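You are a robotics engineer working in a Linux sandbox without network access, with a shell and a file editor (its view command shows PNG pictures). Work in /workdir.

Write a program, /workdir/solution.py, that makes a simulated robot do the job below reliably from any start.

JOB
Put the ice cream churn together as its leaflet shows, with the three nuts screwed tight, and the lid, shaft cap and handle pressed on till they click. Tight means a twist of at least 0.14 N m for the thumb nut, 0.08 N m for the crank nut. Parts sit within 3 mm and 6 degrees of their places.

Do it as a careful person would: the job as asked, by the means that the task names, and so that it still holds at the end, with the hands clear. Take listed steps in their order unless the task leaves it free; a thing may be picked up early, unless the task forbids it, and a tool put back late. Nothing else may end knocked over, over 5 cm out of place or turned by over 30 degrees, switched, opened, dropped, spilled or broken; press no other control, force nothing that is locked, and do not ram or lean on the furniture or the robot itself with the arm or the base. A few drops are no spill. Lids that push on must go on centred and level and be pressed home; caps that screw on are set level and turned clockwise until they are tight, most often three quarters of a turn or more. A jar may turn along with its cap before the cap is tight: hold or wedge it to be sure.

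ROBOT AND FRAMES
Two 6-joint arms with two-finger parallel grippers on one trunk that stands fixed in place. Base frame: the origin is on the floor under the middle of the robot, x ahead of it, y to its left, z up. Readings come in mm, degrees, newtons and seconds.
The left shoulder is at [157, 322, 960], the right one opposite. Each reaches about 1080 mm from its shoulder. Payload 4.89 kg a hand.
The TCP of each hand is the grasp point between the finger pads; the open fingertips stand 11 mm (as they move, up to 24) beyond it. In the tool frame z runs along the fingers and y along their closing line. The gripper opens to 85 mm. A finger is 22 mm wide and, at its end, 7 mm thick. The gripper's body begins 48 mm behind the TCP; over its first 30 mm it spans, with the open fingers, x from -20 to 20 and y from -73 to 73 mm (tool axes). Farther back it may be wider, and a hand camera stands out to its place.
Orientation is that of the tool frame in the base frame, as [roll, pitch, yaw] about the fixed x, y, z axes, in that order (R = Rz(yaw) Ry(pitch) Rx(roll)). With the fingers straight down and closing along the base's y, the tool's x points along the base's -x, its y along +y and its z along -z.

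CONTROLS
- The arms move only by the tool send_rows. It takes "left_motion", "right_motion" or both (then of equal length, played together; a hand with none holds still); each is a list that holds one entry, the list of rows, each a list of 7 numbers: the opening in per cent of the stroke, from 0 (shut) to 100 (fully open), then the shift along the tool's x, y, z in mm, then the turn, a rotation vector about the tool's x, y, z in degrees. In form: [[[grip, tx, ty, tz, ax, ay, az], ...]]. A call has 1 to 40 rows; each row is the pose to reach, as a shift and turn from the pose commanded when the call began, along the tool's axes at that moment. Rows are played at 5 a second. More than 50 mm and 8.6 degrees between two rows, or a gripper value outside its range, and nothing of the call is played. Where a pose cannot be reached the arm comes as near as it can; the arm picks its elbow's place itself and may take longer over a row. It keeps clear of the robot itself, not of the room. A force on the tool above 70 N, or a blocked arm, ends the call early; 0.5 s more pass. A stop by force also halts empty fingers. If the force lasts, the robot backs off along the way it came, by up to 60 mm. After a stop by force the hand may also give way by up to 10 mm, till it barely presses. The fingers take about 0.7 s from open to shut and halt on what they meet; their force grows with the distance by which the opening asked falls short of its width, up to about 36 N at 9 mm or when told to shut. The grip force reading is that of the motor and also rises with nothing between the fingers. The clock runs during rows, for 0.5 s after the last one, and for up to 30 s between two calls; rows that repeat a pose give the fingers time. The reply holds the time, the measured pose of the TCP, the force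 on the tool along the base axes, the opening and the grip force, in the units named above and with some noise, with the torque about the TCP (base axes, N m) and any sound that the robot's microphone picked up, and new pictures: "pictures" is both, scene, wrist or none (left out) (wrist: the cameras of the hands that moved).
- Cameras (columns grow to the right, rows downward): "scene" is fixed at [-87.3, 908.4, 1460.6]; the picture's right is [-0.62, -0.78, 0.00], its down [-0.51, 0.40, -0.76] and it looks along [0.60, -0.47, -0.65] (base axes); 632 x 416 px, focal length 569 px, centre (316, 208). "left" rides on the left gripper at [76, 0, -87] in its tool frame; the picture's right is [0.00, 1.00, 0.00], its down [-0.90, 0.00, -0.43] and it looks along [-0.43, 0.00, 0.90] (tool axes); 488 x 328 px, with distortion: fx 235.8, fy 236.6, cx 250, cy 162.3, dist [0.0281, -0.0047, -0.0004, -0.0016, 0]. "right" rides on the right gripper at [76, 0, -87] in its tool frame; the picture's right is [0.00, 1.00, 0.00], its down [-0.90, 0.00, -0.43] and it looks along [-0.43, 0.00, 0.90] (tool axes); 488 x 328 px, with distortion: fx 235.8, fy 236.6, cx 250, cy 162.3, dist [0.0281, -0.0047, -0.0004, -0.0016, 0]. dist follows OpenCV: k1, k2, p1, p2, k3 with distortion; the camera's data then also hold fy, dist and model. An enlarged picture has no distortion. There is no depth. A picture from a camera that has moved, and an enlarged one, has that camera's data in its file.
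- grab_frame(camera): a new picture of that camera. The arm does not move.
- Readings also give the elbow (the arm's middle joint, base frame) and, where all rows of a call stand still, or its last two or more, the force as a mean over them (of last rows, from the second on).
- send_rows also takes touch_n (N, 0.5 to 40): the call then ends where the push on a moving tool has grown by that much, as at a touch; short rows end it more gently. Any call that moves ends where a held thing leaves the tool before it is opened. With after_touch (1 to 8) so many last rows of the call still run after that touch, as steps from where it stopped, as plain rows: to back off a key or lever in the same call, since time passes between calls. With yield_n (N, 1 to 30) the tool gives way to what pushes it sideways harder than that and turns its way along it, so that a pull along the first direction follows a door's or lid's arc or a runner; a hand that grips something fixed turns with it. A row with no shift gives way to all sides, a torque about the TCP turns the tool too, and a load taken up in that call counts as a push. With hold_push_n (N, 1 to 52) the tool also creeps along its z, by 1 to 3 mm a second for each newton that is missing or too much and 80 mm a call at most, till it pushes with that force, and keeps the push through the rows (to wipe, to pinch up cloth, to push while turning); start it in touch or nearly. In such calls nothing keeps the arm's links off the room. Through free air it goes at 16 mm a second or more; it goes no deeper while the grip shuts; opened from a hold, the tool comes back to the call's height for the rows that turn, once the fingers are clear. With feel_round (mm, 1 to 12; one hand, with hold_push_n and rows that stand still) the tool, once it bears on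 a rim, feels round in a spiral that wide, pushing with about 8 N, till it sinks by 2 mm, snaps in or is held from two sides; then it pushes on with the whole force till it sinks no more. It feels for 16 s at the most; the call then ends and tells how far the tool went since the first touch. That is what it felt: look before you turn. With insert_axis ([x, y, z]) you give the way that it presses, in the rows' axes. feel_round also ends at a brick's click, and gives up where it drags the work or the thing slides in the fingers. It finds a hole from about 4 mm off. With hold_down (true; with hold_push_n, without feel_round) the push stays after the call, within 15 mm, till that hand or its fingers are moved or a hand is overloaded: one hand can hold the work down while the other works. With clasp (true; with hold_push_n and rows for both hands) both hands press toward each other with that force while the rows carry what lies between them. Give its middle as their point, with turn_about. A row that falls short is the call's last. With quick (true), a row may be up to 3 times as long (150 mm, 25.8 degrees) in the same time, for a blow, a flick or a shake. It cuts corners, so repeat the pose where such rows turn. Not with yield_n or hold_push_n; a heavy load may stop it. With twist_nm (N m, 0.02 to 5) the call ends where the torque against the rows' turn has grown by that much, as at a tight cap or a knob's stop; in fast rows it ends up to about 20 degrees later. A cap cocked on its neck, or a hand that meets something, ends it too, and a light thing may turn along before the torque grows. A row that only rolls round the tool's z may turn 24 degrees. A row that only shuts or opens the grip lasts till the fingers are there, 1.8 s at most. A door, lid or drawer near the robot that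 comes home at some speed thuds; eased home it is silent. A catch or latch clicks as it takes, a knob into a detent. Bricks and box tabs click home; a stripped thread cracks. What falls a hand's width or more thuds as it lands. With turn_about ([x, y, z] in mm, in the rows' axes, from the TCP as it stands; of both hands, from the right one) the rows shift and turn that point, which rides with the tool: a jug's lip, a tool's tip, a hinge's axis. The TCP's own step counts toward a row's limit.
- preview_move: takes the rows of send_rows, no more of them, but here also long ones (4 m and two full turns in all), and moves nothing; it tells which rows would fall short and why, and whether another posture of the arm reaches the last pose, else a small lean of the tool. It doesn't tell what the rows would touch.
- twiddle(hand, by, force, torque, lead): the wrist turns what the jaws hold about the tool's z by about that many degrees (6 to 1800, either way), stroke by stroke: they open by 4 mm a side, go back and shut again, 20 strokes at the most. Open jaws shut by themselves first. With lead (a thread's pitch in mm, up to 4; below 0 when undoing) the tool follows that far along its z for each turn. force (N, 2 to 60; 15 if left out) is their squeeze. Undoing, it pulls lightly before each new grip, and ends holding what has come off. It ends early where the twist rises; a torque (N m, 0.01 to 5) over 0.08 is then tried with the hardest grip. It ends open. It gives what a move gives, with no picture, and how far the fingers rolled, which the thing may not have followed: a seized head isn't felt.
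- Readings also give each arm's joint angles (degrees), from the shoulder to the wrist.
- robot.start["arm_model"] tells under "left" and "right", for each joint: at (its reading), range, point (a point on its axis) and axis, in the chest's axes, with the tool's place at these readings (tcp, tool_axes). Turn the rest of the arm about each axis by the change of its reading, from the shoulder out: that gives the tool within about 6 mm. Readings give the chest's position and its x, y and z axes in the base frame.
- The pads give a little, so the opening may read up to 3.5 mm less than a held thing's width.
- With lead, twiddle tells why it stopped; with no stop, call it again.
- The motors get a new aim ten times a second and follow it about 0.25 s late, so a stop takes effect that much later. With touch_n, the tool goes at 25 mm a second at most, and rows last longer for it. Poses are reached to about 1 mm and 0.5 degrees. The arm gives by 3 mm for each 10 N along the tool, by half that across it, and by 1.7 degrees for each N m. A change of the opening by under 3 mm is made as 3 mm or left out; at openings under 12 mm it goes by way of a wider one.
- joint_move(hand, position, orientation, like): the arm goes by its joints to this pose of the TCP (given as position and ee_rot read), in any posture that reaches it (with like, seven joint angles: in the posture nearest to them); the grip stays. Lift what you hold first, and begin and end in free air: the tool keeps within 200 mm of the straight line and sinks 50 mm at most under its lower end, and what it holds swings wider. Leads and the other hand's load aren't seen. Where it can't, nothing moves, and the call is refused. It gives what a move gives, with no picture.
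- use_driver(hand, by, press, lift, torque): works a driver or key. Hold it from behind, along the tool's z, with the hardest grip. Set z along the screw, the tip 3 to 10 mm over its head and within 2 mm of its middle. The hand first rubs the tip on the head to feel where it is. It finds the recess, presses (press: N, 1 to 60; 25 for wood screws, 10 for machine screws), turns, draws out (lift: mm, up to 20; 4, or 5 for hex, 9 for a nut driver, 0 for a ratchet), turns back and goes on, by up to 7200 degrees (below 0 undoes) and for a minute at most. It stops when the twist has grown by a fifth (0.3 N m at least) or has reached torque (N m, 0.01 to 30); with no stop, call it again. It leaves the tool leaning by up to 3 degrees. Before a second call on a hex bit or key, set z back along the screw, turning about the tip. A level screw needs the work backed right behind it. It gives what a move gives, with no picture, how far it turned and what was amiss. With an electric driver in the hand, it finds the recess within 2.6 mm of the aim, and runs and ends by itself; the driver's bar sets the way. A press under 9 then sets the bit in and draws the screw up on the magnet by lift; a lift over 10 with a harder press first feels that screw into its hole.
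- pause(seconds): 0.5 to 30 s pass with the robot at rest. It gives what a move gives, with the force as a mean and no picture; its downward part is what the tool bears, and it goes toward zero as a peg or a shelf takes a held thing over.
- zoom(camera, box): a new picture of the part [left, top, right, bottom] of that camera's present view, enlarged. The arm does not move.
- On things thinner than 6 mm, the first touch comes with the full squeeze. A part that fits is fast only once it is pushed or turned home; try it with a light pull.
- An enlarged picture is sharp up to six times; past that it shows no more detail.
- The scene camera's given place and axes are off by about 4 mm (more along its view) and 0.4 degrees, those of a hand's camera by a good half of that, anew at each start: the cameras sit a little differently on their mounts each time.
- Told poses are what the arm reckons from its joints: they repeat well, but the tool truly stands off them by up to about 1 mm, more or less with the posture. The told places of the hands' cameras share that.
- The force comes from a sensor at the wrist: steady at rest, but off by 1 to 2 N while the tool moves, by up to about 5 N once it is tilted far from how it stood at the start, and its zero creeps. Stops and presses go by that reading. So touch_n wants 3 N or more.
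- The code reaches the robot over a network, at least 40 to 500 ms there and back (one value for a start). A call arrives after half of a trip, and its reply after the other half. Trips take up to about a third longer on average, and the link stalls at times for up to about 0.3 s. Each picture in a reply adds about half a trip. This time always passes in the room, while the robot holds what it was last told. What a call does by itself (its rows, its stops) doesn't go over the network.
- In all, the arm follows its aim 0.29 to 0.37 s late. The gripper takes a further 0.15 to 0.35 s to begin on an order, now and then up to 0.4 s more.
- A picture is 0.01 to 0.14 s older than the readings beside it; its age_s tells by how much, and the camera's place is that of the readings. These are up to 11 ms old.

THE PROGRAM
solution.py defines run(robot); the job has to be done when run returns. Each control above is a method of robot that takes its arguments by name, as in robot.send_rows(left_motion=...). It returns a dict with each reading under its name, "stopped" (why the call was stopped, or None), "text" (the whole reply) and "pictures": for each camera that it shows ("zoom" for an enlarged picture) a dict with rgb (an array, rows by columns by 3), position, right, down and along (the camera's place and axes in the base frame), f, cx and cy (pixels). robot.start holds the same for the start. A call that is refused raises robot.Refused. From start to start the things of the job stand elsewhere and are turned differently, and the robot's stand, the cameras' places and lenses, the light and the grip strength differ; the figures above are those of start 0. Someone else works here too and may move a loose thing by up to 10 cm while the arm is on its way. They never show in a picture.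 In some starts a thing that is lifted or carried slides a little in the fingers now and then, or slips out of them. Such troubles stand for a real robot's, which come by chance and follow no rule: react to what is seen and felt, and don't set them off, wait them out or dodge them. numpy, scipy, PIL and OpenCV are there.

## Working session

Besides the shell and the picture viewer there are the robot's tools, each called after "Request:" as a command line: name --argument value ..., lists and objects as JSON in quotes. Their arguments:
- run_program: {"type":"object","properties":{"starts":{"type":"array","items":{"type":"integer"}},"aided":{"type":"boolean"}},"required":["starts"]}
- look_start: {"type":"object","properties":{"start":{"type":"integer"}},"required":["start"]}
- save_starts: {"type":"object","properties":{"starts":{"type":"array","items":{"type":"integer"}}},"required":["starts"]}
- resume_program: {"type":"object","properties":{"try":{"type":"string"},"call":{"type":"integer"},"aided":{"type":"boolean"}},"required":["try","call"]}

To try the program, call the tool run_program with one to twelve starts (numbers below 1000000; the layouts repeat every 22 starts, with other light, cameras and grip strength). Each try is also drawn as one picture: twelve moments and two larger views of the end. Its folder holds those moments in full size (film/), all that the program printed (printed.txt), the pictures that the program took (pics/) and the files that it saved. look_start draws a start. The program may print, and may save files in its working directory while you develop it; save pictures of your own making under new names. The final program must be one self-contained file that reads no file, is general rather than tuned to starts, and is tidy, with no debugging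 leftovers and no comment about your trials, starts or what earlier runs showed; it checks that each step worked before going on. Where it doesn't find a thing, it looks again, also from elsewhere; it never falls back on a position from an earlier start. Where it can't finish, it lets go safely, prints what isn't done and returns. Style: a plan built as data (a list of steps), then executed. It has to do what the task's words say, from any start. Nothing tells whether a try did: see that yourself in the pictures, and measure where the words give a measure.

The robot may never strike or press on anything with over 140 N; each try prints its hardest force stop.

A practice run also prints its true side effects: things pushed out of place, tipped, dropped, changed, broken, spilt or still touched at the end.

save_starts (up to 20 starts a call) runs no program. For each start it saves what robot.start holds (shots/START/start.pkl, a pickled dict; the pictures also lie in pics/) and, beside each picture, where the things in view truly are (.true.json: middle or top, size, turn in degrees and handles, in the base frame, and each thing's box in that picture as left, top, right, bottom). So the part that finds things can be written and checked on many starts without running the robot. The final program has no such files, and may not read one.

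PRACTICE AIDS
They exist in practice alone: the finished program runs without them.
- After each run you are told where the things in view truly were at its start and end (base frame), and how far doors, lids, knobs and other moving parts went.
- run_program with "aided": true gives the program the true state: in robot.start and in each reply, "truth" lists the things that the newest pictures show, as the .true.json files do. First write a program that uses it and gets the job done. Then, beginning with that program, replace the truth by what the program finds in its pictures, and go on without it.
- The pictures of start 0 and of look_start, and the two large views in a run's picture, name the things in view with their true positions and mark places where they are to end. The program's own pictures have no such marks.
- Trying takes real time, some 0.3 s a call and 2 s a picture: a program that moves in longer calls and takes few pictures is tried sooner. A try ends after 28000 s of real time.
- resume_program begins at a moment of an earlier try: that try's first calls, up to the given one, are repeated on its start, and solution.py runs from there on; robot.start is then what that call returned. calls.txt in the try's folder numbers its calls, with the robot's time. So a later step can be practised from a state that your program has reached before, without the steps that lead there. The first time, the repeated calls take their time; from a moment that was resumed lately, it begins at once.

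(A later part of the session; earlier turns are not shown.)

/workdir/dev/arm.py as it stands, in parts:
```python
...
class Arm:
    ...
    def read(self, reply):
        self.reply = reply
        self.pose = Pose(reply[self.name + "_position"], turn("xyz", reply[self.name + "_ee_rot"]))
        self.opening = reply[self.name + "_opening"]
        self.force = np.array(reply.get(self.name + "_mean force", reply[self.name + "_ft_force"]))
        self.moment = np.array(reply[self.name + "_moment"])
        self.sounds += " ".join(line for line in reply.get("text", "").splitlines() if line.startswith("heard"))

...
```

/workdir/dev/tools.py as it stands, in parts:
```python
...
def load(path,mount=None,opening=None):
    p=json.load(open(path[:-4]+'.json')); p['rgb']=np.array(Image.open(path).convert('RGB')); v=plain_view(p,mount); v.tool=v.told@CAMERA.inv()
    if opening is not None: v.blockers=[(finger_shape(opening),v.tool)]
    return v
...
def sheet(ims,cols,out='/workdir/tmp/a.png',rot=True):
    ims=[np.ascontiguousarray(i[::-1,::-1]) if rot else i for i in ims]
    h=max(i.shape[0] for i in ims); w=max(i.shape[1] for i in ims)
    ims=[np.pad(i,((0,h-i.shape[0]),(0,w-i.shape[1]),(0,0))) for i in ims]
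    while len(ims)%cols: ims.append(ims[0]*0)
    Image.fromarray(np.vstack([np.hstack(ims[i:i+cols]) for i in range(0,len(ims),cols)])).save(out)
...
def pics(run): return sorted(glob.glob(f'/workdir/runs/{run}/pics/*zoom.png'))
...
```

```bash
cd /workdir; cat dev/arm.py dev/dbg.py dev/x_quick.py dev/tools.py dev/build.py dev/v.sh; cp solution.py tmp/sol_022.py; python3 dev/build.py final; wc -l solution.py
```

```text
# ---------------------------------------------------------------- the arm

CAMERA = Pose([76, 0, -87], np.array([[0, -0.9026, -0.4305], [1, 0, 0], [0, -0.4305, 0.9026]]))
BODY = np.array([(0, -20, -74, 24), (0, 20, -74, 24), (0, 0, -105, 39), (0, 0, -150, 42), (0, 0, -200, 42),
                 (-48, 0, -84, 24), (56, 0, -102, 16), (88, 0, -88, 26)], float)  # balls, as in hand_balls
STROKE = 85.0
GIVE = 0.33  # mm that the arm gives along the tool for each newton


class Trouble(Exception):
    """Something did not work; the message says how."""


def fingertip(width):
    """How far the fingertips stand beyond the TCP at this opening."""
    return np.sqrt(57 ** 2 - ((width - 12) / 2) ** 2) - 33.1


def tool_axes(yaw):
    """Fingers down, with the camera looking along yaw."""
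    return turn("z", yaw) @ np.diag([-1.0, 1.0, -1.0])


def gaze(eye, target, yaw, below=12.0):
    """The tool pose whose camera is at eye and sees the target so many degrees below its picture's middle."""
    z = unit(np.asarray(target, float) - eye)
    x = unit(heading(yaw + 90) - z * (heading(yaw + 90) @ z))
    return Pose(eye, np.stack([x, np.cross(z, x), z], 1) @ turn("x", -below)) @ CAMERA.inv()


def finger_shape(width):
    """The palm and the fingers in the tool frame, as far as they block the hand camera's view."""
    g, t = width / 2, fingertip(width)
    pieces = ((g, g + 7.5, 11.3, t - 38, t), (g + 7, g + 15, 8.5, t - 38, t - 4), (g + 1, g + 22, 14, t - 50, t - 36),
              (g / 2 + 4, g + 35, 20, t - 70, t - 43))
    return Shape([Solid(-100, -67, 37.5), *[block(*piece, yaw) for piece in pieces for yaw in (90, -90)]], 360)


def hand_balls(width):
    """Balls (x, y, z, radius) in the tool frame that cover the gripper and its camera."""
    g, t = width / 2, fingertip(width)
    finger = [(x, g + 3.5, t - h, 3.5) for x in (-7.5, 0, 7.5) for h in (3.5, 10, 18, 26, 34)]
    finger += [(x, g + y, t - 1, 1) for x in (-10, 10) for y in (1, 6)]
    finger += [(x, g + 9, t - h, 5) for x in (-3, 3) for h in (11, 20, 28, 35)]
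    finger += [(x, g + y, t - h, 7) for x in (-6, 6) for y, h in ((12, 43), (21, 49), (28, 50))]
    finger += [(0, g / 2 + 16, t - 62, 16), (0, g / 2 + 38, t - 70, 10), (0, g / 5 + 50, t - 90, 14)]
    return np.vstack([[(x, side * y, z, r) for x, y, z, r in finger for side in (-1, 1)], BODY])


def travel_balls(width):
    """The same, with the space between the fingers filled."""
    between = [(0, y, fingertip(width) - 11, 11) for y in np.linspace(-width / 2, width / 2, 7) * max(0, 1 - 8 / max(width, 1))]
    return np.vstack([hand_balls(width), between])


def carried(balls, pose):
    return np.c_[pose(balls[:, :3]), balls[:, 3]]


def box(pose, x, y, z, rounding=0.0, wall=1e4):
    """An obstacle from its ranges in a frame, widened in the plane by rounding; a tube if its wall is thin."""
    ranges = np.array([x, y, z], float)
    return pose @ Pose(ranges.mean(1)), np.diff(ranges)[:, 0] / 2, rounding, wall


def boxes_of(shape, pose):
    """The obstacles that stand for a shape."""
    boxes = []
    for solid in shape.solids:
        frame, heights = pose @ Pose([*solid.at, 0]), (solid.z0, solid.z1)
        if solid.hollow:
            continue
        if solid.outline is not None and len(solid.outline) == 4:
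            x, y = solid.offsets[:2]
            boxes.append(box(frame @ upright((0, 0, 0), bearing(solid.normals[0])), (-x, x), (-y, y), heights))
        else:
            bores = [hole.reach for hole in shape.solids if hole.hollow and hole.z1 == solid.z1 and hole.reach > 20]
            boxes.append(box(frame, (0, 0), (0, 0), heights, solid.reach, *[solid.reach - bore for bore in bores]))
    return boxes


def clearance(boxes, balls):
    """The least gap between the obstacles and the balls."""
    balls = balls.reshape(-1, 4)
    low, high = (balls[:, :3] - balls[:, 3:]).min(0), (balls[:, :3] + balls[:, 3:]).max(0)
    least = 60.0
    for pose, half, rounding, wall in boxes:
        if np.linalg.norm(pose.p - np.clip(pose.p, low, high)) - np.linalg.norm(half) - rounding < least:
            q = np.abs((balls[:, :3] - pose.p) @ pose.R) - half
            side = np.hypot(*np.maximum(q[:, :2], 0).T) + np.minimum(q[:, :2].max(1), 0) - rounding
            side = np.maximum(side, -side - wall)
            gap = np.hypot(np.maximum(side, 0), np.maximum(q[:, 2], 0)) + np.minimum(np.maximum(side, q[:, 2]), 0)
            least = min(least, (gap - balls[:, 3]).min())
    return least


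class Arm:
    """One arm: its kinematics, its readings and its moves. aim is the pose last commanded."""

    UPPER, FORE, SIDE, WRIST, TOOL, ROLL = 425.0, 392.0, 134.0, 100.0, 242.0, 173.0

    def __init__(self, robot, name):
        self.robot, self.name = robot, name
        model = robot.start["arm_model"][name]
        self.base = np.array(model["point"][0]) + np.round(robot.start["chest position"])
        self.side = np.sign(model["axis"][0][2])
        self.lens = robot.start["pictures"][name]
        self.mount, self.width, self.sounds = Pose(), STROKE, ""
        self.read(robot.start)
        self.aim = self.pose

    def read(self, reply):
        self.reply = reply
        self.pose = Pose(reply[self.name + "_position"], turn("xyz", reply[self.name + "_ee_rot"]))
        self.opening = reply[self.name + "_opening"]
        self.force = np.array(reply.get(self.name + "_mean force", reply[self.name + "_ft_force"]))
        self.moment = np.array(reply[self.name + "_moment"])
        self.sounds += " ".join(line for line in reply.get("text", "").splitlines() if line.startswith("heard"))

    def frame(self, p, z):
        """For TCPs p with fingers along z: the wrist's middle, the arm plane's axes and the wrist link."""
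        wrist = p - self.TOOL * z
        flat = wrist - self.base
        swing = np.arctan2(flat[..., 1], flat[..., 0]) - self.side * np.arcsin(
            np.minimum(self.SIDE / np.hypot(flat[..., 0], flat[..., 1]), 1))
        ahead = np.stack([np.cos(swing), np.sin(swing), 0 * swing], -1)
        left = np.cross(UP, ahead)
        return wrist, ahead, left, unit(np.cross(z, left))

    def roll(self, pose):
        """The last joint's angle: 0 with the camera toward the shoulder, growing anticlockwise from above."""
        link = self.frame(pose.p, pose.R[:, 2])[3]
        return float(np.degrees(np.arctan2(link @ -pose.R[:, 1], link @ -pose.R[:, 0])))

    def links(self, poses):
        """The least reach to spare over the poses (below 0 out of reach), and balls that cover the arm."""
        p, R = np.array([pose.p for pose in poses]), np.array([pose.R for pose in poses])
        z = R[:, :, 2]
        wrist, ahead, left, link = self.frame(p, z)
        out = self.side * left
        hub = wrist - self.WRIST * link - self.SIDE * out
        span = np.linalg.norm(hub - self.base, axis=1)
        line = unit(hub - self.base)
        along = np.minimum((span ** 2 + self.UPPER ** 2 - self.FORE ** 2) / (2 * span), self.UPPER)
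        elbow = self.base + line * along[:, None] + np.cross(line, left) * np.sqrt(self.UPPER ** 2 - along ** 2)[:, None]
        roll = np.degrees(np.arctan2(-(link * R[:, :, 1]).sum(1), -(link * R[:, :, 0]).sum(1)))
        spare = np.minimum.reduce([self.UPPER + self.FORE - 3 - span, span - 170, 10 * (self.ROLL - np.abs(roll)),
                                   1000 * (0.9 - np.abs((z * left).sum(1))), 1000 * ((link * ahead).sum(1) + 0.6)])
        chains = [(self.base + 138 * out, elbow + 138 * out, 66, 6), (elbow + 138 * out, elbow, 68, 3),
                  (elbow, hub, 52, 8), (hub - 15 * out, hub + self.SIDE * out, 52, 4),
                  (hub + self.SIDE * out - 20 * link, wrist, 52, 4), (wrist - 20 * z, wrist, 52, 1)]
        balls = [np.c_[a + (b - a) * share, np.full(len(p), radius)]
                 for a, b, radius, count in chains for share in np.linspace(0, 1, count)]
        return spare.min(), np.stack(balls, 1)

    def spare(self, *poses):
        return self.links(poses)[0]

    def gap(self, poses, boxes, hand, pads=0.0):
        """The least gap to the obstacles over the poses, less a pad for each; -inf out of reach. hand: its balls."""
        spare, links = self.links(poses)
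        if spare < 0:
            return -np.inf
        grown = np.reshape(pads, (-1, 1, 1)) * [0, 0, 0, 1]
        return min(clearance(boxes, np.array([carried(hand, pose) for pose in poses]) + grown), clearance(boxes, links + grown))

    def line(self, a, b, step=44.0, swing=7.5, eased=False):
        """Poses on a straight way from a to b that keeps the last joint within its range."""
        za, zb = a.R[:, 2], b.R[:, 2]
        roll_a, roll_b = self.roll(a), self.roll(b)
        count = int(max(1, np.ceil(np.linalg.norm(b.p - a.p) / step)))
        while True:
            share = np.linspace(0, 1, count + 1)[:, None]
            if eased:
                share = share - 0.12 * np.sin(2 * np.pi * share)
            p, z = a.p + (b.p - a.p) * share, unit(za + (zb - za) * share)
            link, roll = self.frame(p, z)[3], np.radians(roll_a + (roll_b - roll_a) * share)
            x = -link * np.cos(roll) + np.cross(z, link) * np.sin(roll)
            R = np.stack([x, np.cross(z, x), z], -1)
            turns = np.degrees(Rotation.from_matrix(R[:-1].transpose(0, 2, 1) @ R[1:]).magnitude())
            excess = max(turns.max() / swing, np.linalg.norm(np.diff(p, axis=0), axis=1).max() / step)
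            if excess <= 1.001 or count > 300:
                return [Pose(*pair) for pair in zip(p[1:], R[1:])]
            count = max(count + 1, int(count * excess))

    def path(self, *stations, **pace):
        return [pose for a, b in zip(stations, stations[1:]) for pose in self.line(a, b, **pace)]

    def play(self, poses, widths=None, **options):
        """Send the poses as rows, in as many calls as it takes. Returns why it stopped, or None."""
        widths = [self.width] * len(poses) if widths is None else widths
        for first in range(0, len(poses), 40):
            back, part = self.aim.inv(), poses[first:first + 40]
            rows = [[float(np.clip(100 * width / STROKE, 0, 100)), *map(float, step.p), *map(float, rotvec(step.R))]
                    for width, step in zip(widths[first:], (back @ pose for pose in part))]
            try:
                self.read(self.robot.send_rows(**{self.name + "_motion": [rows]}, **options))
            except self.robot.Refused as refusal:
                raise Trouble(f"a move was refused ({refusal})") from None
            stopped, way = self.reply["stopped"], [self.aim, *part]
            self.aim, self.width = part[-1], widths[first + len(part) - 1]
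            if stopped:
                way = [blend(a, b, k / 12) for a, b in zip(way, way[1:]) for k in range(13)]
                self.aim = min(way, key=lambda pose: np.hypot(*apart(pose, self.pose)))
            log(self, rows, options)  #DBG
            if "as far as the arm can" in self.reply["text"] and max(apart(self.aim, self.pose)) > 3:
                self.aim = self.pose
                raise Trouble("the arm fell short of its goal")
            if stopped and "row's line" not in stopped:
                self.wait()
                self.aim = self.pose
            if stopped:
                return stopped
        return None

    def grip(self, width):
        return self.play([self.aim] * 2, [width] * 2)

    def wait(self):
        self.read(self.robot.pause(seconds=0.5))
        log(self, [], "wait")  #DBG

    def zoom(self, middle, half):
        """An enlarged view round a pixel of this hand's camera; half is its size as a share of the picture's."""
        size = np.array(np.shape(self.lens["rgb"])[1::-1])
        half = np.clip(half, 0.083, 0.48) * size
        middle = np.clip(middle * size, half, size - half)
        reply = self.robot.zoom(camera=self.name, box=[float(v) for v in (*(middle - half), *(middle + half))])
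        view = View(reply["pictures"]["zoom"], self.mount)
        view.tool = view.told @ CAMERA.inv()
        view.blockers = [(finger_shape(self.opening), view.tool)]
        return view

    def look(self, points):
        """An enlarged view that takes in the points."""
        local = (self.pose @ CAMERA @ self.mount).inv()(points)
        flat = local[:, :2] / np.maximum(local[:, 2:], 10)
        bulge = 1 + self.lens.get("dist", [0])[0] * np.minimum((flat ** 2).sum(1, keepdims=True), 2)
        pixels = flat * bulge * self.lens["f"] + [self.lens["cx"], self.lens["cy"]]
        shares = np.clip(pixels / np.shape(self.lens["rgb"])[1::-1], 0, 1)
        return self.zoom((shares.min(0) + shares.max(0)) / 2, np.ptp(shares, axis=0).max() / 2)


import pickle,time,base64,os
np.set_printoptions(suppress=True,precision=2,linewidth=250)
RESUME=None
T0=time.time()
def _f(v): return f'{v:.2f}' if isinstance(v,(float,np.floating)) else str(v)
def note(*a):
    with open('moves.txt','a') as f: print('>>',*map(_f,a),file=f)
def log(arm,rows,options):
    r=arm.reply; h=arm.name
    extra=' | '.join(l for l in r['text'].split('\n') if not l.startswith(('time_s','left_','right_','chest','left joints allow','right joints allow')))
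    extra=extra.replace("the force on the tool changed by as much as was asked; the commanded pose now lies on the row's line, as far along as the tool got",'touch')
    with open('moves.txt','a') as f:
        print('#',getattr(arm.robot,'_n',''),'t',r['time_s'],h[0],len(rows),options or '','p',arm.pose.p,'r',round(arm.roll(arm.pose)),'e',(arm.pose.p-arm.aim.p).round(1),rotvec(arm.pose.R@arm.aim.R.T).round(1),'F',arm.force.round(1),'M',arm.moment,'w',round(arm.width,1),arm.opening,extra,file=f)
LAST={}
def truth(scene,part):
    names={'tub':'churn tub','canister':'churn canister','dasher':'churn dasher','bridge':'gear bridge','crank':'churn crank','lid':'canister lid','handle':'crank handle'}
    l=[t for t in LAST.get('truth') or [] if t['name']==names.get(part.kind,part.kind)]
    if not l: return ''
    ref=(scene.arm.pose@scene.hold).p if part is scene.held else part.pose.p if part.pose else np.zeros(3)
    t=min(l,key=lambda t:np.linalg.norm(np.array(t['centre'])-ref))
    return f"TRUE{t['centre']} y{t['yaw']} t{t['tilt']} z{t['foot_top_z'][0]}"
def spy(robot):
    for name in ('zoom','send_rows','pause','twiddle','grab_frame'):
        def wrapped(*a,_f=getattr(robot,name),**k):
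            r=(DROPS and _drop(_f,k)) or _f(*a,**k)
            if r.get('truth'): LAST['truth']=r['truth']
            return r
        try: setattr(robot,name,wrapped)
        except Exception as e: print('spy',e)
def show(part,pose,views,others):
    ims=[]
    for v in views:
        im=v.rgb.copy()
        for u,w in v.outline(part.shape,pose,6,others)[1]: im[int(round(w)),int(round(u))]=(255,0,255); im[int(round(w)),min(int(round(u))+1,v.width-1)]=(255,0,255)
        ims.append(im[::-1,::-1,::-1])
    LAST['k']=LAST.get('k',0)+1
    cv2.imwrite(f"fit_{LAST['k']:03d}_{part.name.replace(' ','_')}.jpg",np.hstack(ims)); note('  pic',LAST['k'])
def _enc(v): return ('P',v.p,v.R) if isinstance(v,Pose) else v
def _dec(v): return Pose(v[1],v[2]) if isinstance(v,tuple) and len(v)==3 and isinstance(v[0],str) and v[0]=='P' else v
def mark(label,s):
    if 'spied' not in LAST: LAST['spied']=1; spy(s.arm.robot)
    n=getattr(s.arm.robot,'_n',0)
    st=dict(label=label,scene={k:_enc(v) for k,v in vars(s).items() if k not in('arm','helper','parts','tub','held')},held=s.held and s.held.name,
        parts={k:{a:_enc(b) for a,b in vars(p).items() if a not in('shape','grip','grips','rests','tint','shade')} for k,p in s.parts.items()},
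        arms={a:{k:(_enc(v) if k!='lens' else dict(v,rgb=np.shape(v['rgb']))) for k,v in vars(getattr(s,a)).items() if k not in('robot','reply')} for a in('arm','helper')})
    pickle.dump(st,open(f"state_{n}.pkl",'wb')); note('=====',label,'call',n,'real',round(time.time()-T0),'cpu',round(time.process_time()))
def resumed(robot):
    st=pickle.loads(base64.b64decode(RESUME)); s=Fitter.__new__(Fitter)
    vars(s).update({k:_dec(v) for k,v in st['scene'].items()}); s.parts={}
    for k,d in st['parts'].items(): s.parts[k]=Part(k); vars(s.parts[k]).update({'astray':d['pose'] is None,**{a:_dec(b) for a,b in d.items()}})
    s.tub=s.parts['tub']; s.held=st['held'] and s.parts[st['held']]
    for a,d in st['arms'].items():
        arm=Arm.__new__(Arm); vars(arm).update({k:_dec(v) for k,v in d.items()}); arm.lens['rgb']=np.zeros(arm.lens['rgb'],np.uint8); arm.robot=robot; arm.reply=robot.start; setattr(s,a,arm)
    return s
def resumed_plan():
    label=pickle.loads(base64.b64decode(RESUME)).get('label') or LABEL; names=[l for l,_ in PLAN]
    label={'turn':names[-1]}.get(label,label); return PLAN[names.index(label if label in names else 'mount the '+label):]
DROPS=0
def keep(s,part,label,views,middle):
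    n=getattr(s.arm.robot,'_n',0)
    vs=[dict(jpg=cv2.imencode('.png',v.rgb)[1],f=v.f,centre=v.centre,cam=_enc(v.camera),tool=_enc(v.tool),opening=s.arm.opening) for v in views]
    pickle.dump(dict(views=vs,middle=middle,name=part.name,label=label,hue=s.hue,table=_enc(s.table),leaflet=_enc(s.leaflet),truth=LAST.get('truth'),
        parts={k:(_enc(p.pose),p.mounted,p.astray) for k,p in s.parts.items()}),open(f"keep_{n:04d}_{label}.pkl",'wb'))
def sabotage(s):
    """practice only: open the fingers somewhere on the way"""
    if not DROPS: return
    rng=LAST.setdefault('rng',np.random.default_rng(int(abs(s.table.p.sum())*100)+DROPS))
    done=LAST.setdefault('dropped',set()); LAST['fuse']=None
    if s.held.name not in done: LAST['fuse']=rng.uniform(40,190),rng.uniform(0,1)<.45,rng.uniform(0,110); LAST['scene']=s
def _drop(f,k):
    s=LAST.get('scene')
    if not(LAST.get('fuse') and s.held and k.get('quick') and k.get('left_motion')): return None
    h,late,d=LAST['fuse']; rows=k['left_motion'][0]; ps=[s.arm.aim@Pose(r[1:4],from_rotvec(r[4:]))@s.hold for r in rows]
    if ps[-1].p[2]<800: return None
    hit=[i for i,p in enumerate(ps) if (np.linalg.norm(level(p.p-ps[-1].p))<d+25 and p.p[2]>ps[-1].p[2]-10 if late else p.p[2]>min(740+h,ps[-1].p[2]-10))]
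    i=hit[0]; g=min(100,(s.held_width+12)/.85); LAST['fuse']=None; LAST['dropped'].add(s.held.name); note('DROP',s.held.name,s.tub.pose.inv()(ps[i].p))
    f(**dict(k,left_motion=[rows[:i+1]+[[g]+rows[i][1:]]])); r=f(left_motion=[[[0.]*7]*2])
    r['stopped']='the held thing left the tool'; return r
def _quick():
    for i,s in enumerate(STEPS):
        if s.finish=='screw':
            STEPS[i]=s._replace(finish='',stand=0,entry=s.entry-s.stand,seat=(*s.seat[:2],s.seat[2]+s.stand)); PLAN[i+2]=(PLAN[i+2][0],partial(Fitter.mount,step=STEPS[i]))
_run=run
def run(robot):
    global DROPS
    if robot.start['time_s'] and NORMAL_ON_RESUME: DROPS=0
    else: _quick()
    _run(robot)
NORMAL_ON_RESUME=True
import json,glob,sys,pickle,time,os,base64
from PIL import Image
os.makedirs('/workdir/tmp/cwd',exist_ok=True); os.chdir('/workdir/tmp/cwd'); open('moves.txt','w')
for _f in ('vis','parts','find','arm','dbg','job'): exec(compile(open(f'/workdir/dev/{_f}.py').read(),_f,'exec'))
def note(*a): print('>>',*map(_f_,a))
_f_=lambda v: f'{v:.2f}' if isinstance(v,(float,np.floating)) else str(v)
def load(path,mount=None,opening=None):
    p=json.load(open(path[:-4]+'.json')); p['rgb']=np.array(Image.open(path).convert('RGB')); v=plain_view(p,mount); v.tool=v.told@CAMERA.inv()
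    if opening is not None: v.blockers=[(finger_shape(opening),v.tool)]
    return v
def draw(view,items,k=1,others=()):
    im=cv2.resize(view.rgb,None,fx=k,fy=k,interpolation=cv2.INTER_CUBIC)
    for shape,pose in items:
        _,px,_=view.outline(shape,pose,5,others)
        for u,v in px: cv2.circle(im,(int((u+.5)*k),int((v+.5)*k)),1 if k>1 else 0,(255,0,255),-1)
    return im
def sheet(ims,cols,out='/workdir/tmp/a.png',rot=True):
    ims=[np.ascontiguousarray(i[::-1,::-1]) if rot else i for i in ims]
    h=max(i.shape[0] for i in ims); w=max(i.shape[1] for i in ims)
    ims=[np.pad(i,((0,h-i.shape[0]),(0,w-i.shape[1]),(0,0))) for i in ims]
    while len(ims)%cols: ims.append(ims[0]*0)
    Image.fromarray(np.vstack([np.hstack(ims[i:i+cols]) for i in range(0,len(ims),cols)])).save(out)
NAME={'churn tub':'tub','churn canister':'canister','churn dasher':'dasher','gear bridge':'bridge','churn crank':'crank','canister lid':'lid','crank handle':'handle'}
def truth_pose(t):
    n=NAME.get(t['name'],t['name']); p=np.array(t['centre'][:2]+[740.]); a=t['yaw']
    if n=='dasher': a-=90; p-=7.2*heading(a)
    if n=='crank': p-=31*heading(a)
    if n=='small gear': a+=90
    if n=='handle': return n,Pose(np.array(t['centre'])+[0,0,.4],turn('z',a-102)@turn('y',82))@Pose([0,0,-18.5])
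    return n,upright(p,a)
class Dummy: start=None
def state(path):
    global RESUME
    RESUME=base64.b64encode(open('/workdir/runs/'+path,'rb').read()); return resumed(Dummy())
def pics(run): return sorted(glob.glob(f'/workdir/runs/{run}/pics/*zoom.png'))
def unkeep(path):
    d=pickle.load(open(path if path[0]=='/' else '/workdir/runs/'+path,'rb')); vs=[]
    for q in d['views']:
        cam=_dec(q['cam']); v=View(dict(rgb=cv2.imdecode(q['jpg'],1),f=q['f'],cx=q['centre'][0]+.5,cy=q['centre'][1]+.5,position=cam.p,right=cam.R[:,0],down=cam.R[:,1],along=cam.R[:,2]))
        v.tool=_dec(q['tool']); v.blockers=[(finger_shape(q['opening']),v.tool)]; vs.append(v)
    s=Fitter.__new__(Fitter); s.parts={k:Part(k) for k in d['parts']}; s.tub=s.parts['tub']; s.held=None
    for k,(p,m,a) in d['parts'].items(): s.parts[k].pose,s.parts[k].mounted,s.parts[k].astray=_dec(p),m,a
    s.hue,s.table,s.leaflet=d['hue'],_dec(d['table']),_dec(d['leaflet'])
    return s,vs,d
def layout(n):
    seen={}; out={}
    for c in('scene','left','right'):
        for t in json.load(open(f'/workdir/shots/{n%22}/pics/000_{c}.true.json'))['things']: seen[t['name'],tuple(t['centre'])]=t
    for t in seen.values():
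        name,pose=truth_pose(t)
        if name=='thumb nut': name='second thumb nut' if 'first thumb nut' in out else 'first thumb nut'
        if name in SEARCH_ORDER: out[name]=pose
    return out
"""build.py [final] [state.pkl] [extra.py]"""
import sys,base64
a=sys.argv[1:]; final='final' in a
src=''.join(open(f'/workdir/dev/{n}.py').read() for n in ['vis','parts','find','arm']+([] if final else ['dbg'])+['job'])
if final: src=''.join(l for l in src.splitlines(True) if '#DBG' not in l)
for x in a:
    if x.endswith('.pkl'): src=src.replace('RESUME=None','RESUME='+repr(base64.b64encode(open(x,'rb').read())))
    if x.startswith('drops'): src=src.replace('DROPS=0','DROPS='+x[5:])
    if x.endswith('.py'): src+='\n\n'+open(x).read()
compile(src,'solution.py','exec'); open('/workdir/solution.py','w').write(src); print(len(src.splitlines()),'lines')
#!/bin/bash
# v.sh run from to [all] : condensed log
awk "/$2/,/$3/" /workdir/runs/$1/moves.txt | grep -v ' pic ' | { [ -n "$4" ] && cat || grep '^>>'; } | sed -e 's/array(//g; s/stopped in row \([0-9]*\) (left hand): the torque.*one/TWIST\1/; s/stopped in row \([0-9]*\) (left hand): /stop\1 /; s/\.0\([], ]\)/\1/g; s/  */ /g; s/^>> //; s/ 0.00 0.00 / /' | cut -c1-${W:-200}
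2102 lines
2102 solution.py
```

Request:
run_program --starts '[100,101,102,103]'

```text
start 100: the program ran to its end; ended at 1460 s after 676 calls; force stops 0; side effects: none; picture: runs/023_start100/film.png
truly, at the start (base frame, mm): churn tub middle [724.0, 82.0, 820.0], turned -138.0 degrees; churn canister middle [884.0, 137.0, 794.0], turned -133.0 degrees; churn dasher middle [916.0, 292.0, 814.0], turned 80.0 degrees; gear bridge middle [598.0, 237.0, 770.0], turned -138.0 degrees; large gear middle [951.0, 206.0, 745.0], turned 137.0 degrees; small gear middle [482.0, 52.0, 760.0], turned 19.0 degrees; churn crank middle [569.0, -20.0, 753.0], turned -98.0 degrees; canister lid middle [760.0, 344.0, 751.0], turned 129.0 degrees; thumb nut middle [822.0, 210.0, 747.0], turned -69.0 degrees; thumb nut middle [551.0, 120.0, 747.0], turned 58.0 degrees; shaft cap middle [1045.0, 201.0, 747.0], turned 133.0 degrees; crank nut middle [451.0, -43.0, 748.0], turned 39.0 degrees; crank handle middle [656.0, 208.0, 752.0], turned 143.0 degrees; churn leaflet middle [878.0, -79.0, 873.0], turned -135.0 degrees
truly, at the end (base frame, mm): churn tub middle [721.0, 79.0, 820.0], turned -141.0 degrees; churn canister middle [721.0, 79.0, 806.0], turned -137.0 degrees; churn dasher middle [720.0, 73.0, 830.0], turned -2.0 degrees; gear bridge middle [720.0, 79.0, 908.0], turned -141.0 degrees; large gear middle [720.0, 80.0, 893.0], turned 45.0 degrees; small gear middle [693.0, 57.0, 908.0], turned -146.0 degrees; churn crank middle [663.0, 68.0, 926.0], turned 159.0 degrees; canister lid middle [721.0, 79.0, 864.0], turned 112.0 degrees; thumb nut middle [662.0, 31.0, 895.0], turned -90.0 degrees; thumb nut middle [780.0, 127.0, 895.0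], turned 29.0 degrees; shaft cap middle [720.0, 80.0, 905.0], turned 67.0 degrees; crank nut middle [693.0, 57.0, 937.0], turned 56.0 degrees; crank handle middle [630.0, 81.0, 939.0], turned -59.0 degrees; churn leaflet middle [878.0, -79.0, 873.0], turned -135.0 degrees
the small gear slipped out of the fingers
the crank slipped out of the fingers
The churn is put together.

start 101: the program ran to its end; ended at 1195 s after 598 calls; force stops 0; side effects: none; picture: runs/023_start101/film.png
truly, at the start (base frame, mm): churn tub middle [683.0, 47.0, 820.0], turned -35.0 degrees; churn canister middle [815.0, 196.0, 794.0], turned -46.0 degrees; churn dasher middle [955.0, 183.0, 814.0], turned -42.0 degrees; gear bridge middle [631.0, 175.0, 770.0], turned -135.0 degrees; large gear middle [809.0, 339.0, 745.0], turned 169.0 degrees; small gear middle [620.0, -70.0, 760.0], turned 148.0 degrees; churn crank middle [531.0, -15.0, 753.0], turned -113.0 degrees; canister lid middle [905.0, 283.0, 751.0], turned 127.0 degrees; thumb nut middle [613.0, 223.0, 747.0], turned 98.0 degrees; thumb nut middle [521.0, 84.0, 747.0], turned -176.0 degrees; shaft cap middle [920.0, 391.0, 747.0], turned -119.0 degrees; crank nut middle [793.0, -19.0, 748.0], turned -7.0 degrees; crank handle middle [587.0, -145.0, 752.0], turned 95.0 degrees; churn leaflet middle [899.0, -99.0, 873.0], turned -136.0 degrees
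truly, at the end (base frame, mm): churn tub middle [680.0, 45.0, 820.0], turned -36.0 degrees; churn canister middle [680.0, 45.0, 806.0], turned -58.0 degrees; churn dasher middle [675.0, 48.0, 830.0], turned -116.0 degrees; gear bridge middle [680.0, 44.0, 908.0], turned 143.0 degrees; large gear middle [681.0, 45.0, 893.0], turned 51.0 degrees; small gear middle [652.0, 65.0, 908.0], turned -43.0 degrees; churn crank middle [656.0, 97.0, 926.0], turned 82.0 degrees; canister lid middle [680.0, 45.0, 864.0], turned 123.0 degrees; thumb nut middle [741.0, 0.0, 895.0], turned 76.0 degrees; thumb nut middle [619.0, 90.0, 895.0], turned 153.0 degrees; shaft cap middle [681.0, 45.0, 905.0], turned 151.0 degrees; crank nut middle [652.0, 65.0, 937.0], turned -4.0 degrees; crank handle middle [661.0, 132.0, 939.0], turned -145.0 degrees; churn leaflet middle [899.0, -99.0, 873.0], turned -136.0 degrees
the fingers missed the lid
The churn is put together.

start 102: the program ran to its end; ended at 1082 s after 556 calls; force stops 0; side effects: none; picture: runs/023_start102/film.png
truly, at the start (base frame, mm): churn tub middle [586.0, 435.0, 820.0], turned 88.0 degrees; churn canister middle [669.0, 248.0, 794.0], turned 179.0 degrees; churn dasher middle [651.0, 661.0, 814.0], turned 79.0 degrees; gear bridge middle [422.0, 370.0, 770.0], turned 132.0 degrees; large gear middle [493.0, 575.0, 745.0], turned -149.0 degrees; small gear middle [622.0, 106.0, 760.0], turned -132.0 degrees; churn crank middle [454.0, 216.0, 753.0], turned 159.0 degrees; canister lid middle [487.0, 730.0, 751.0], turned 80.0 degrees; thumb nut middle [622.0, 574.0, 747.0], turned 163.0 degrees; thumb nut middle [387.0, 698.0, 747.0], turned -180.0 degrees; shaft cap middle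 [485.0, 480.0, 747.0], turned 46.0 degrees; crank nut middle [576.0, 180.0, 748.0], turned -168.0 degrees; crank handle middle [410.0, 73.0, 752.0], turned 122.0 degrees
truly, at the end (base frame, mm): churn tub middle [588.0, 432.0, 820.0], turned 88.0 degrees; churn canister middle [588.0, 432.0, 806.0], turned -153.0 degrees; churn dasher middle [588.0, 425.0, 830.0], turned 6.0 degrees; gear bridge middle [587.0, 431.0, 908.0], turned -93.0 degrees; large gear middle [588.0, 432.0, 893.0], turned 114.0 degrees; small gear middle [586.0, 396.0, 908.0], turned 81.0 degrees; churn crank middle [557.0, 382.0, 927.0], turned -154.0 degrees; canister lid middle [588.0, 432.0, 864.0], turned 50.0 degrees; thumb nut middle [591.0, 508.0, 895.0], turned 168.0 degrees; thumb nut middle [584.0, 356.0, 895.0], turned 133.0 degrees; shaft cap middle [588.0, 432.0, 905.0], turned -6.0 degrees; crank nut middle [586.0, 396.0, 937.0], turned -142.0 degrees; crank handle middle [526.0, 367.0, 939.0], turned -61.0 degrees; churn leaflet middle [827.0, 415.0, 873.0], turned -90.0 degrees
The churn is put together.

start 103: the program ran to its end; ended at 152 s after 85 calls; force stops 0; side effects: none; picture: runs/023_start103/film.png
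truly, at the start (base frame, mm): churn tub middle [807.0, 16.0, 820.0], turned 149.0 degrees; churn canister middle [925.0, 106.0, 794.0], turned -142.0 degrees; churn dasher middle [1016.0, 185.0, 814.0], turned -118.0 degrees; gear bridge middle [826.0, 248.0, 770.0], turned -142.0 degrees; large gear middle [900.0, 417.0, 745.0], turned 164.0 degrees; small gear middle [555.0, -86.0, 760.0], turned -155.0 degrees; churn crank middle [654.0, -176.0, 753.0], turned -96.0 degrees; canister lid middle [975.0, 308.0, 751.0], turned -139.0 degrees; thumb nut middle [630.0, 114.0, 747.0], turned 151.0 degrees; thumb nut middle [690.0, 144.0, 747.0], turned -114.0 degrees; shaft cap middle [884.0, 193.0, 747.0], turned 104.0 degrees; crank nut middle [699.0, 94.0, 748.0], turned 40.0 degrees; crank handle middle [634.0, -81.0, 752.0], turned -92.0 degrees
truly, at the end (base frame, mm): churn tub middle [733.0, -5.0, 820.0], turned 146.0 degrees; churn canister middle [851.0, 197.0, 781.0], turned -166.0 degrees; churn dasher middle [1016.0, 185.0, 814.0], turned -118.0 degrees; gear bridge middle [826.0, 248.0, 770.0], turned -142.0 degrees; large gear middle [900.0, 417.0, 745.0], turned 164.0 degrees; small gear middle [555.0, -86.0, 760.0], turned -155.0 degrees; churn crank middle [654.0, -176.0, 753.0], turned -96.0 degrees; canister lid middle [975.0, 308.0, 751.0], turned -139.0 degrees; thumb nut middle [630.0, 114.0, 747.0], turned 151.0 degrees; thumb nut middle [690.0, 144.0, 747.0], turned -114.0 degrees; shaft cap middle [934.0, 282.0, 747.0], turned 96.0 degrees; crank nut middle [699.0, 94.0, 748.0], turned 40.0 degrees; crank handle middle [634.0, -81.0, 752.0], turned -92.0 degrees; churn leaflet middle [984.0, -114.0, 873.0], turned -135.0 degrees
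the canister slipped out of the fingers
there is no clear way for the arm
there is no clear way for the arm
there is no clear way for the arm
there is no clear way for the arm
there is no clear way for the arm
there is no clear way for the arm
there is no clear way for the arm
Stopped: the canister could not be mounted. Not done: mount the canister; mount the dasher; mount the lid; mount the bridge; mount the first thumb nut; mount the second thumb nut; mount the large gear; mount the shaft cap; mount the small gear; mount the crank; mount the crank nut; mount the handle; turn the crank to where the leaflet shows it.
```

View /workdir/runs/023_start103/film.png

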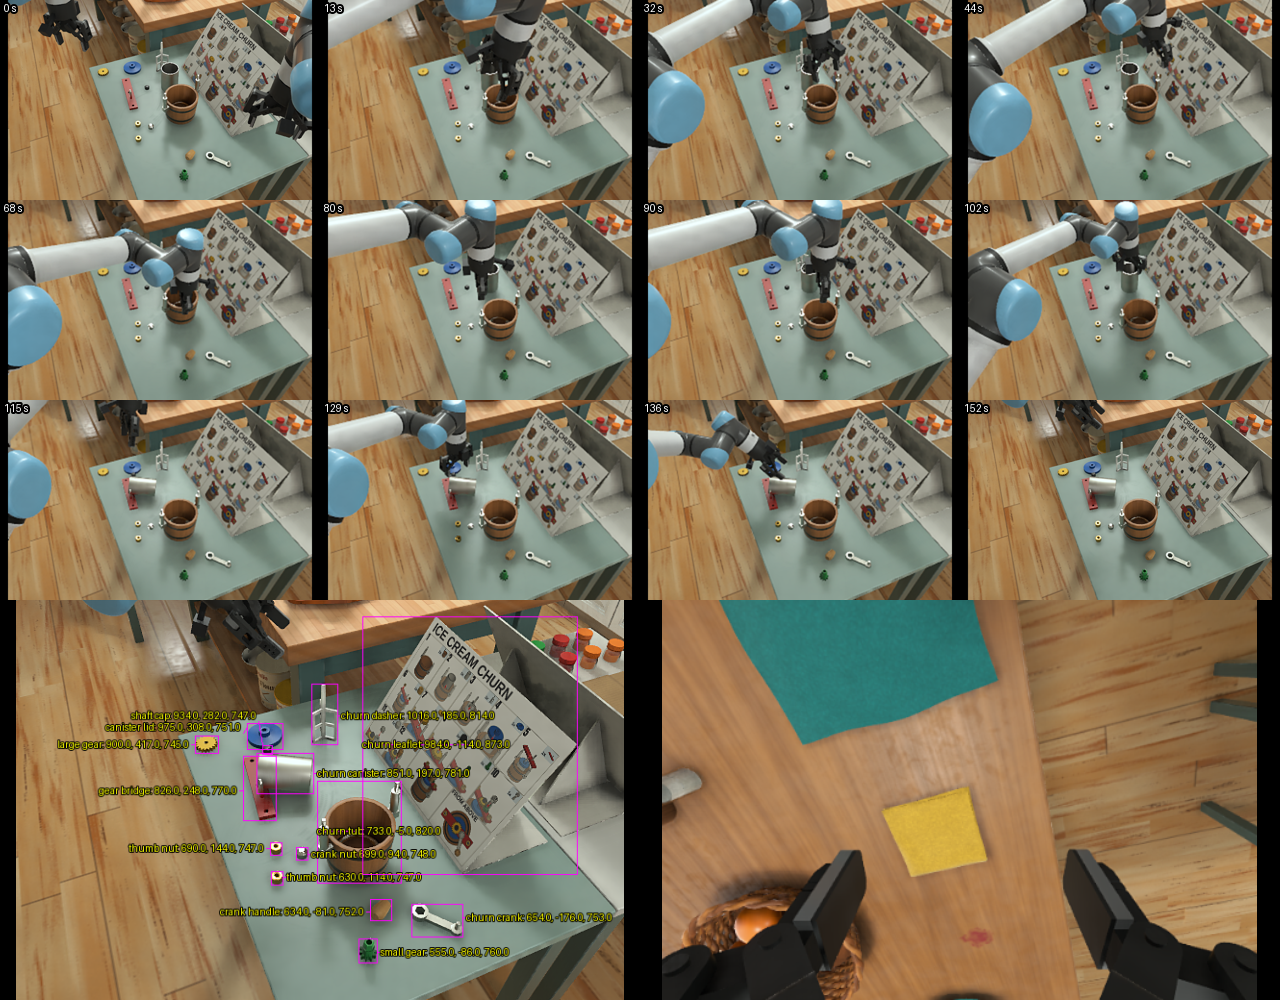

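```bash
cd /workdir; ls runs/023_start103; tail -25 runs/023_start103/calls.txt | cut -c1-250
```

```text
calls.txt
film
film.png
pics
printed.txt
solution.py
61 113.5 s zoom
62 113.9 s zoom
63 114.2 s zoom
64 114.5 s zoom
65 122.7 s send_rows
66 122.9 s zoom
67 126.0 s send_rows
68 126.2 s zoom
69 129.2 s send_rows
70 129.5 s zoom
71 135.8 s send_rows
72 136.1 s zoom
73 138.1 s send_rows
74 138.3 s zoom
75 140.3 s send_rows
76 140.6 s zoom
77 142.6 s send_rows
78 142.8 s zoom
79 144.8 s send_rows
80 145.0 s zoom
81 147.0 s send_rows
82 147.3 s zoom
83 149.4 s send_rows
84 149.6 s zoom
85 151.6 s send_rows
```

```bash
cd /workdir; cat > tmp/q.py <<'E'
exec(open('/workdir/dev/tools.py').read())
ps=pics('023_start103')
for p in ps[-22:]:
    v=load(p); print(p[-14:],v.tool.p,v.tool.R[:,2],round(v.tool.yaw))
sheet([load(p).rgb for p in ps[-16:]],4)
E
python3 tmp/q.py; sed -n 40,60p runs/023_start103/calls.txt
```

```text
s/051_zoom.png [730.4   -2.74 953.42] [-0.  0. -1.] -62
s/055_zoom.png [952.95 158.47 908.64] [ 0.17 -0.   -0.98] -180
s/058_zoom.png [919.47 107.64 897.46] [ 0.18 -0.   -0.98] 180
s/063_zoom.png [928.23 107.87 859.21] [ 0.17 -0.   -0.98] 180
s/069_zoom.png [ 816.25  137.39 1040.72] [-0.05  0.24 -0.97] 139
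s/070_zoom.png [ 816.23  137.52 1040.6 ] [-0.05  0.24 -0.97] 139
s/071_zoom.png [ 816.23  137.51 1040.5 ] [-0.05  0.24 -0.97] 139
s/072_zoom.png [ 816.24  137.52 1040.51] [-0.05  0.24 -0.97] 139
s/074_zoom.png [ 810.13  217.8  1040.01] [-0.23  0.05 -0.97] 131
s/075_zoom.png [ 810.49  218.13 1039.69] [-0.23  0.05 -0.97] 131
s/076_zoom.png [ 810.49  218.14 1039.68] [-0.23  0.05 -0.97] 131
s/077_zoom.png [ 810.39  218.03 1039.68] [-0.23  0.05 -0.97] 131
s/081_zoom.png [849.27 170.99 854.99] [-0.01 -0.06 -1.  ] -96
s/083_zoom.png [826.22 206.43 854.78] [-0.05  0.02 -1.  ] 164
s/086_zoom.png [865.35 223.37 855.26] [ 0.02  0.04 -1.  ] 64
s/088_zoom.png [853.87 192.85 875.74] [ 0.22 -0.66 -0.72] 109
s/091_zoom.png [854.35 191.54 874.84] [ 0.22 -0.66 -0.72] 109
s/093_zoom.png [854.36 191.44 875.54] [ 0.22 -0.66 -0.72] 109
s/095_zoom.png [854.77 192.2  875.16] [ 0.24 -0.66 -0.72] 109
s/098_zoom.png [854.55 193.05 875.5 ] [ 0.22 -0.66 -0.72] 109
s/100_zoom.png [853.91 191.63 875.34] [ 0.22 -0.66 -0.72] 109
s/102_zoom.png [854.68 192.97 875.35] [ 0.23 -0.67 -0.71] 109
40 82.0 s send_rows
41 82.2 s zoom
42 82.6 s zoom
43 90.3 s send_rows
44 93.9 s send_rows
45 94.1 s zoom
46 95.5 s send_rows
47 95.7 s zoom
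48 99.3 s send_rows
49 101.8 s send_rows
50 103.0 s send_rows
51 103.2 s zoom
52 105.6 s send_rows
53 106.8 s pause
54 108.7 s send_rows
55 110.6 s send_rows
56 110.9 s zoom
57 111.3 s zoom
58 111.6 s zoom
59 111.9 s zoom
60 113.3 s send_rows
```

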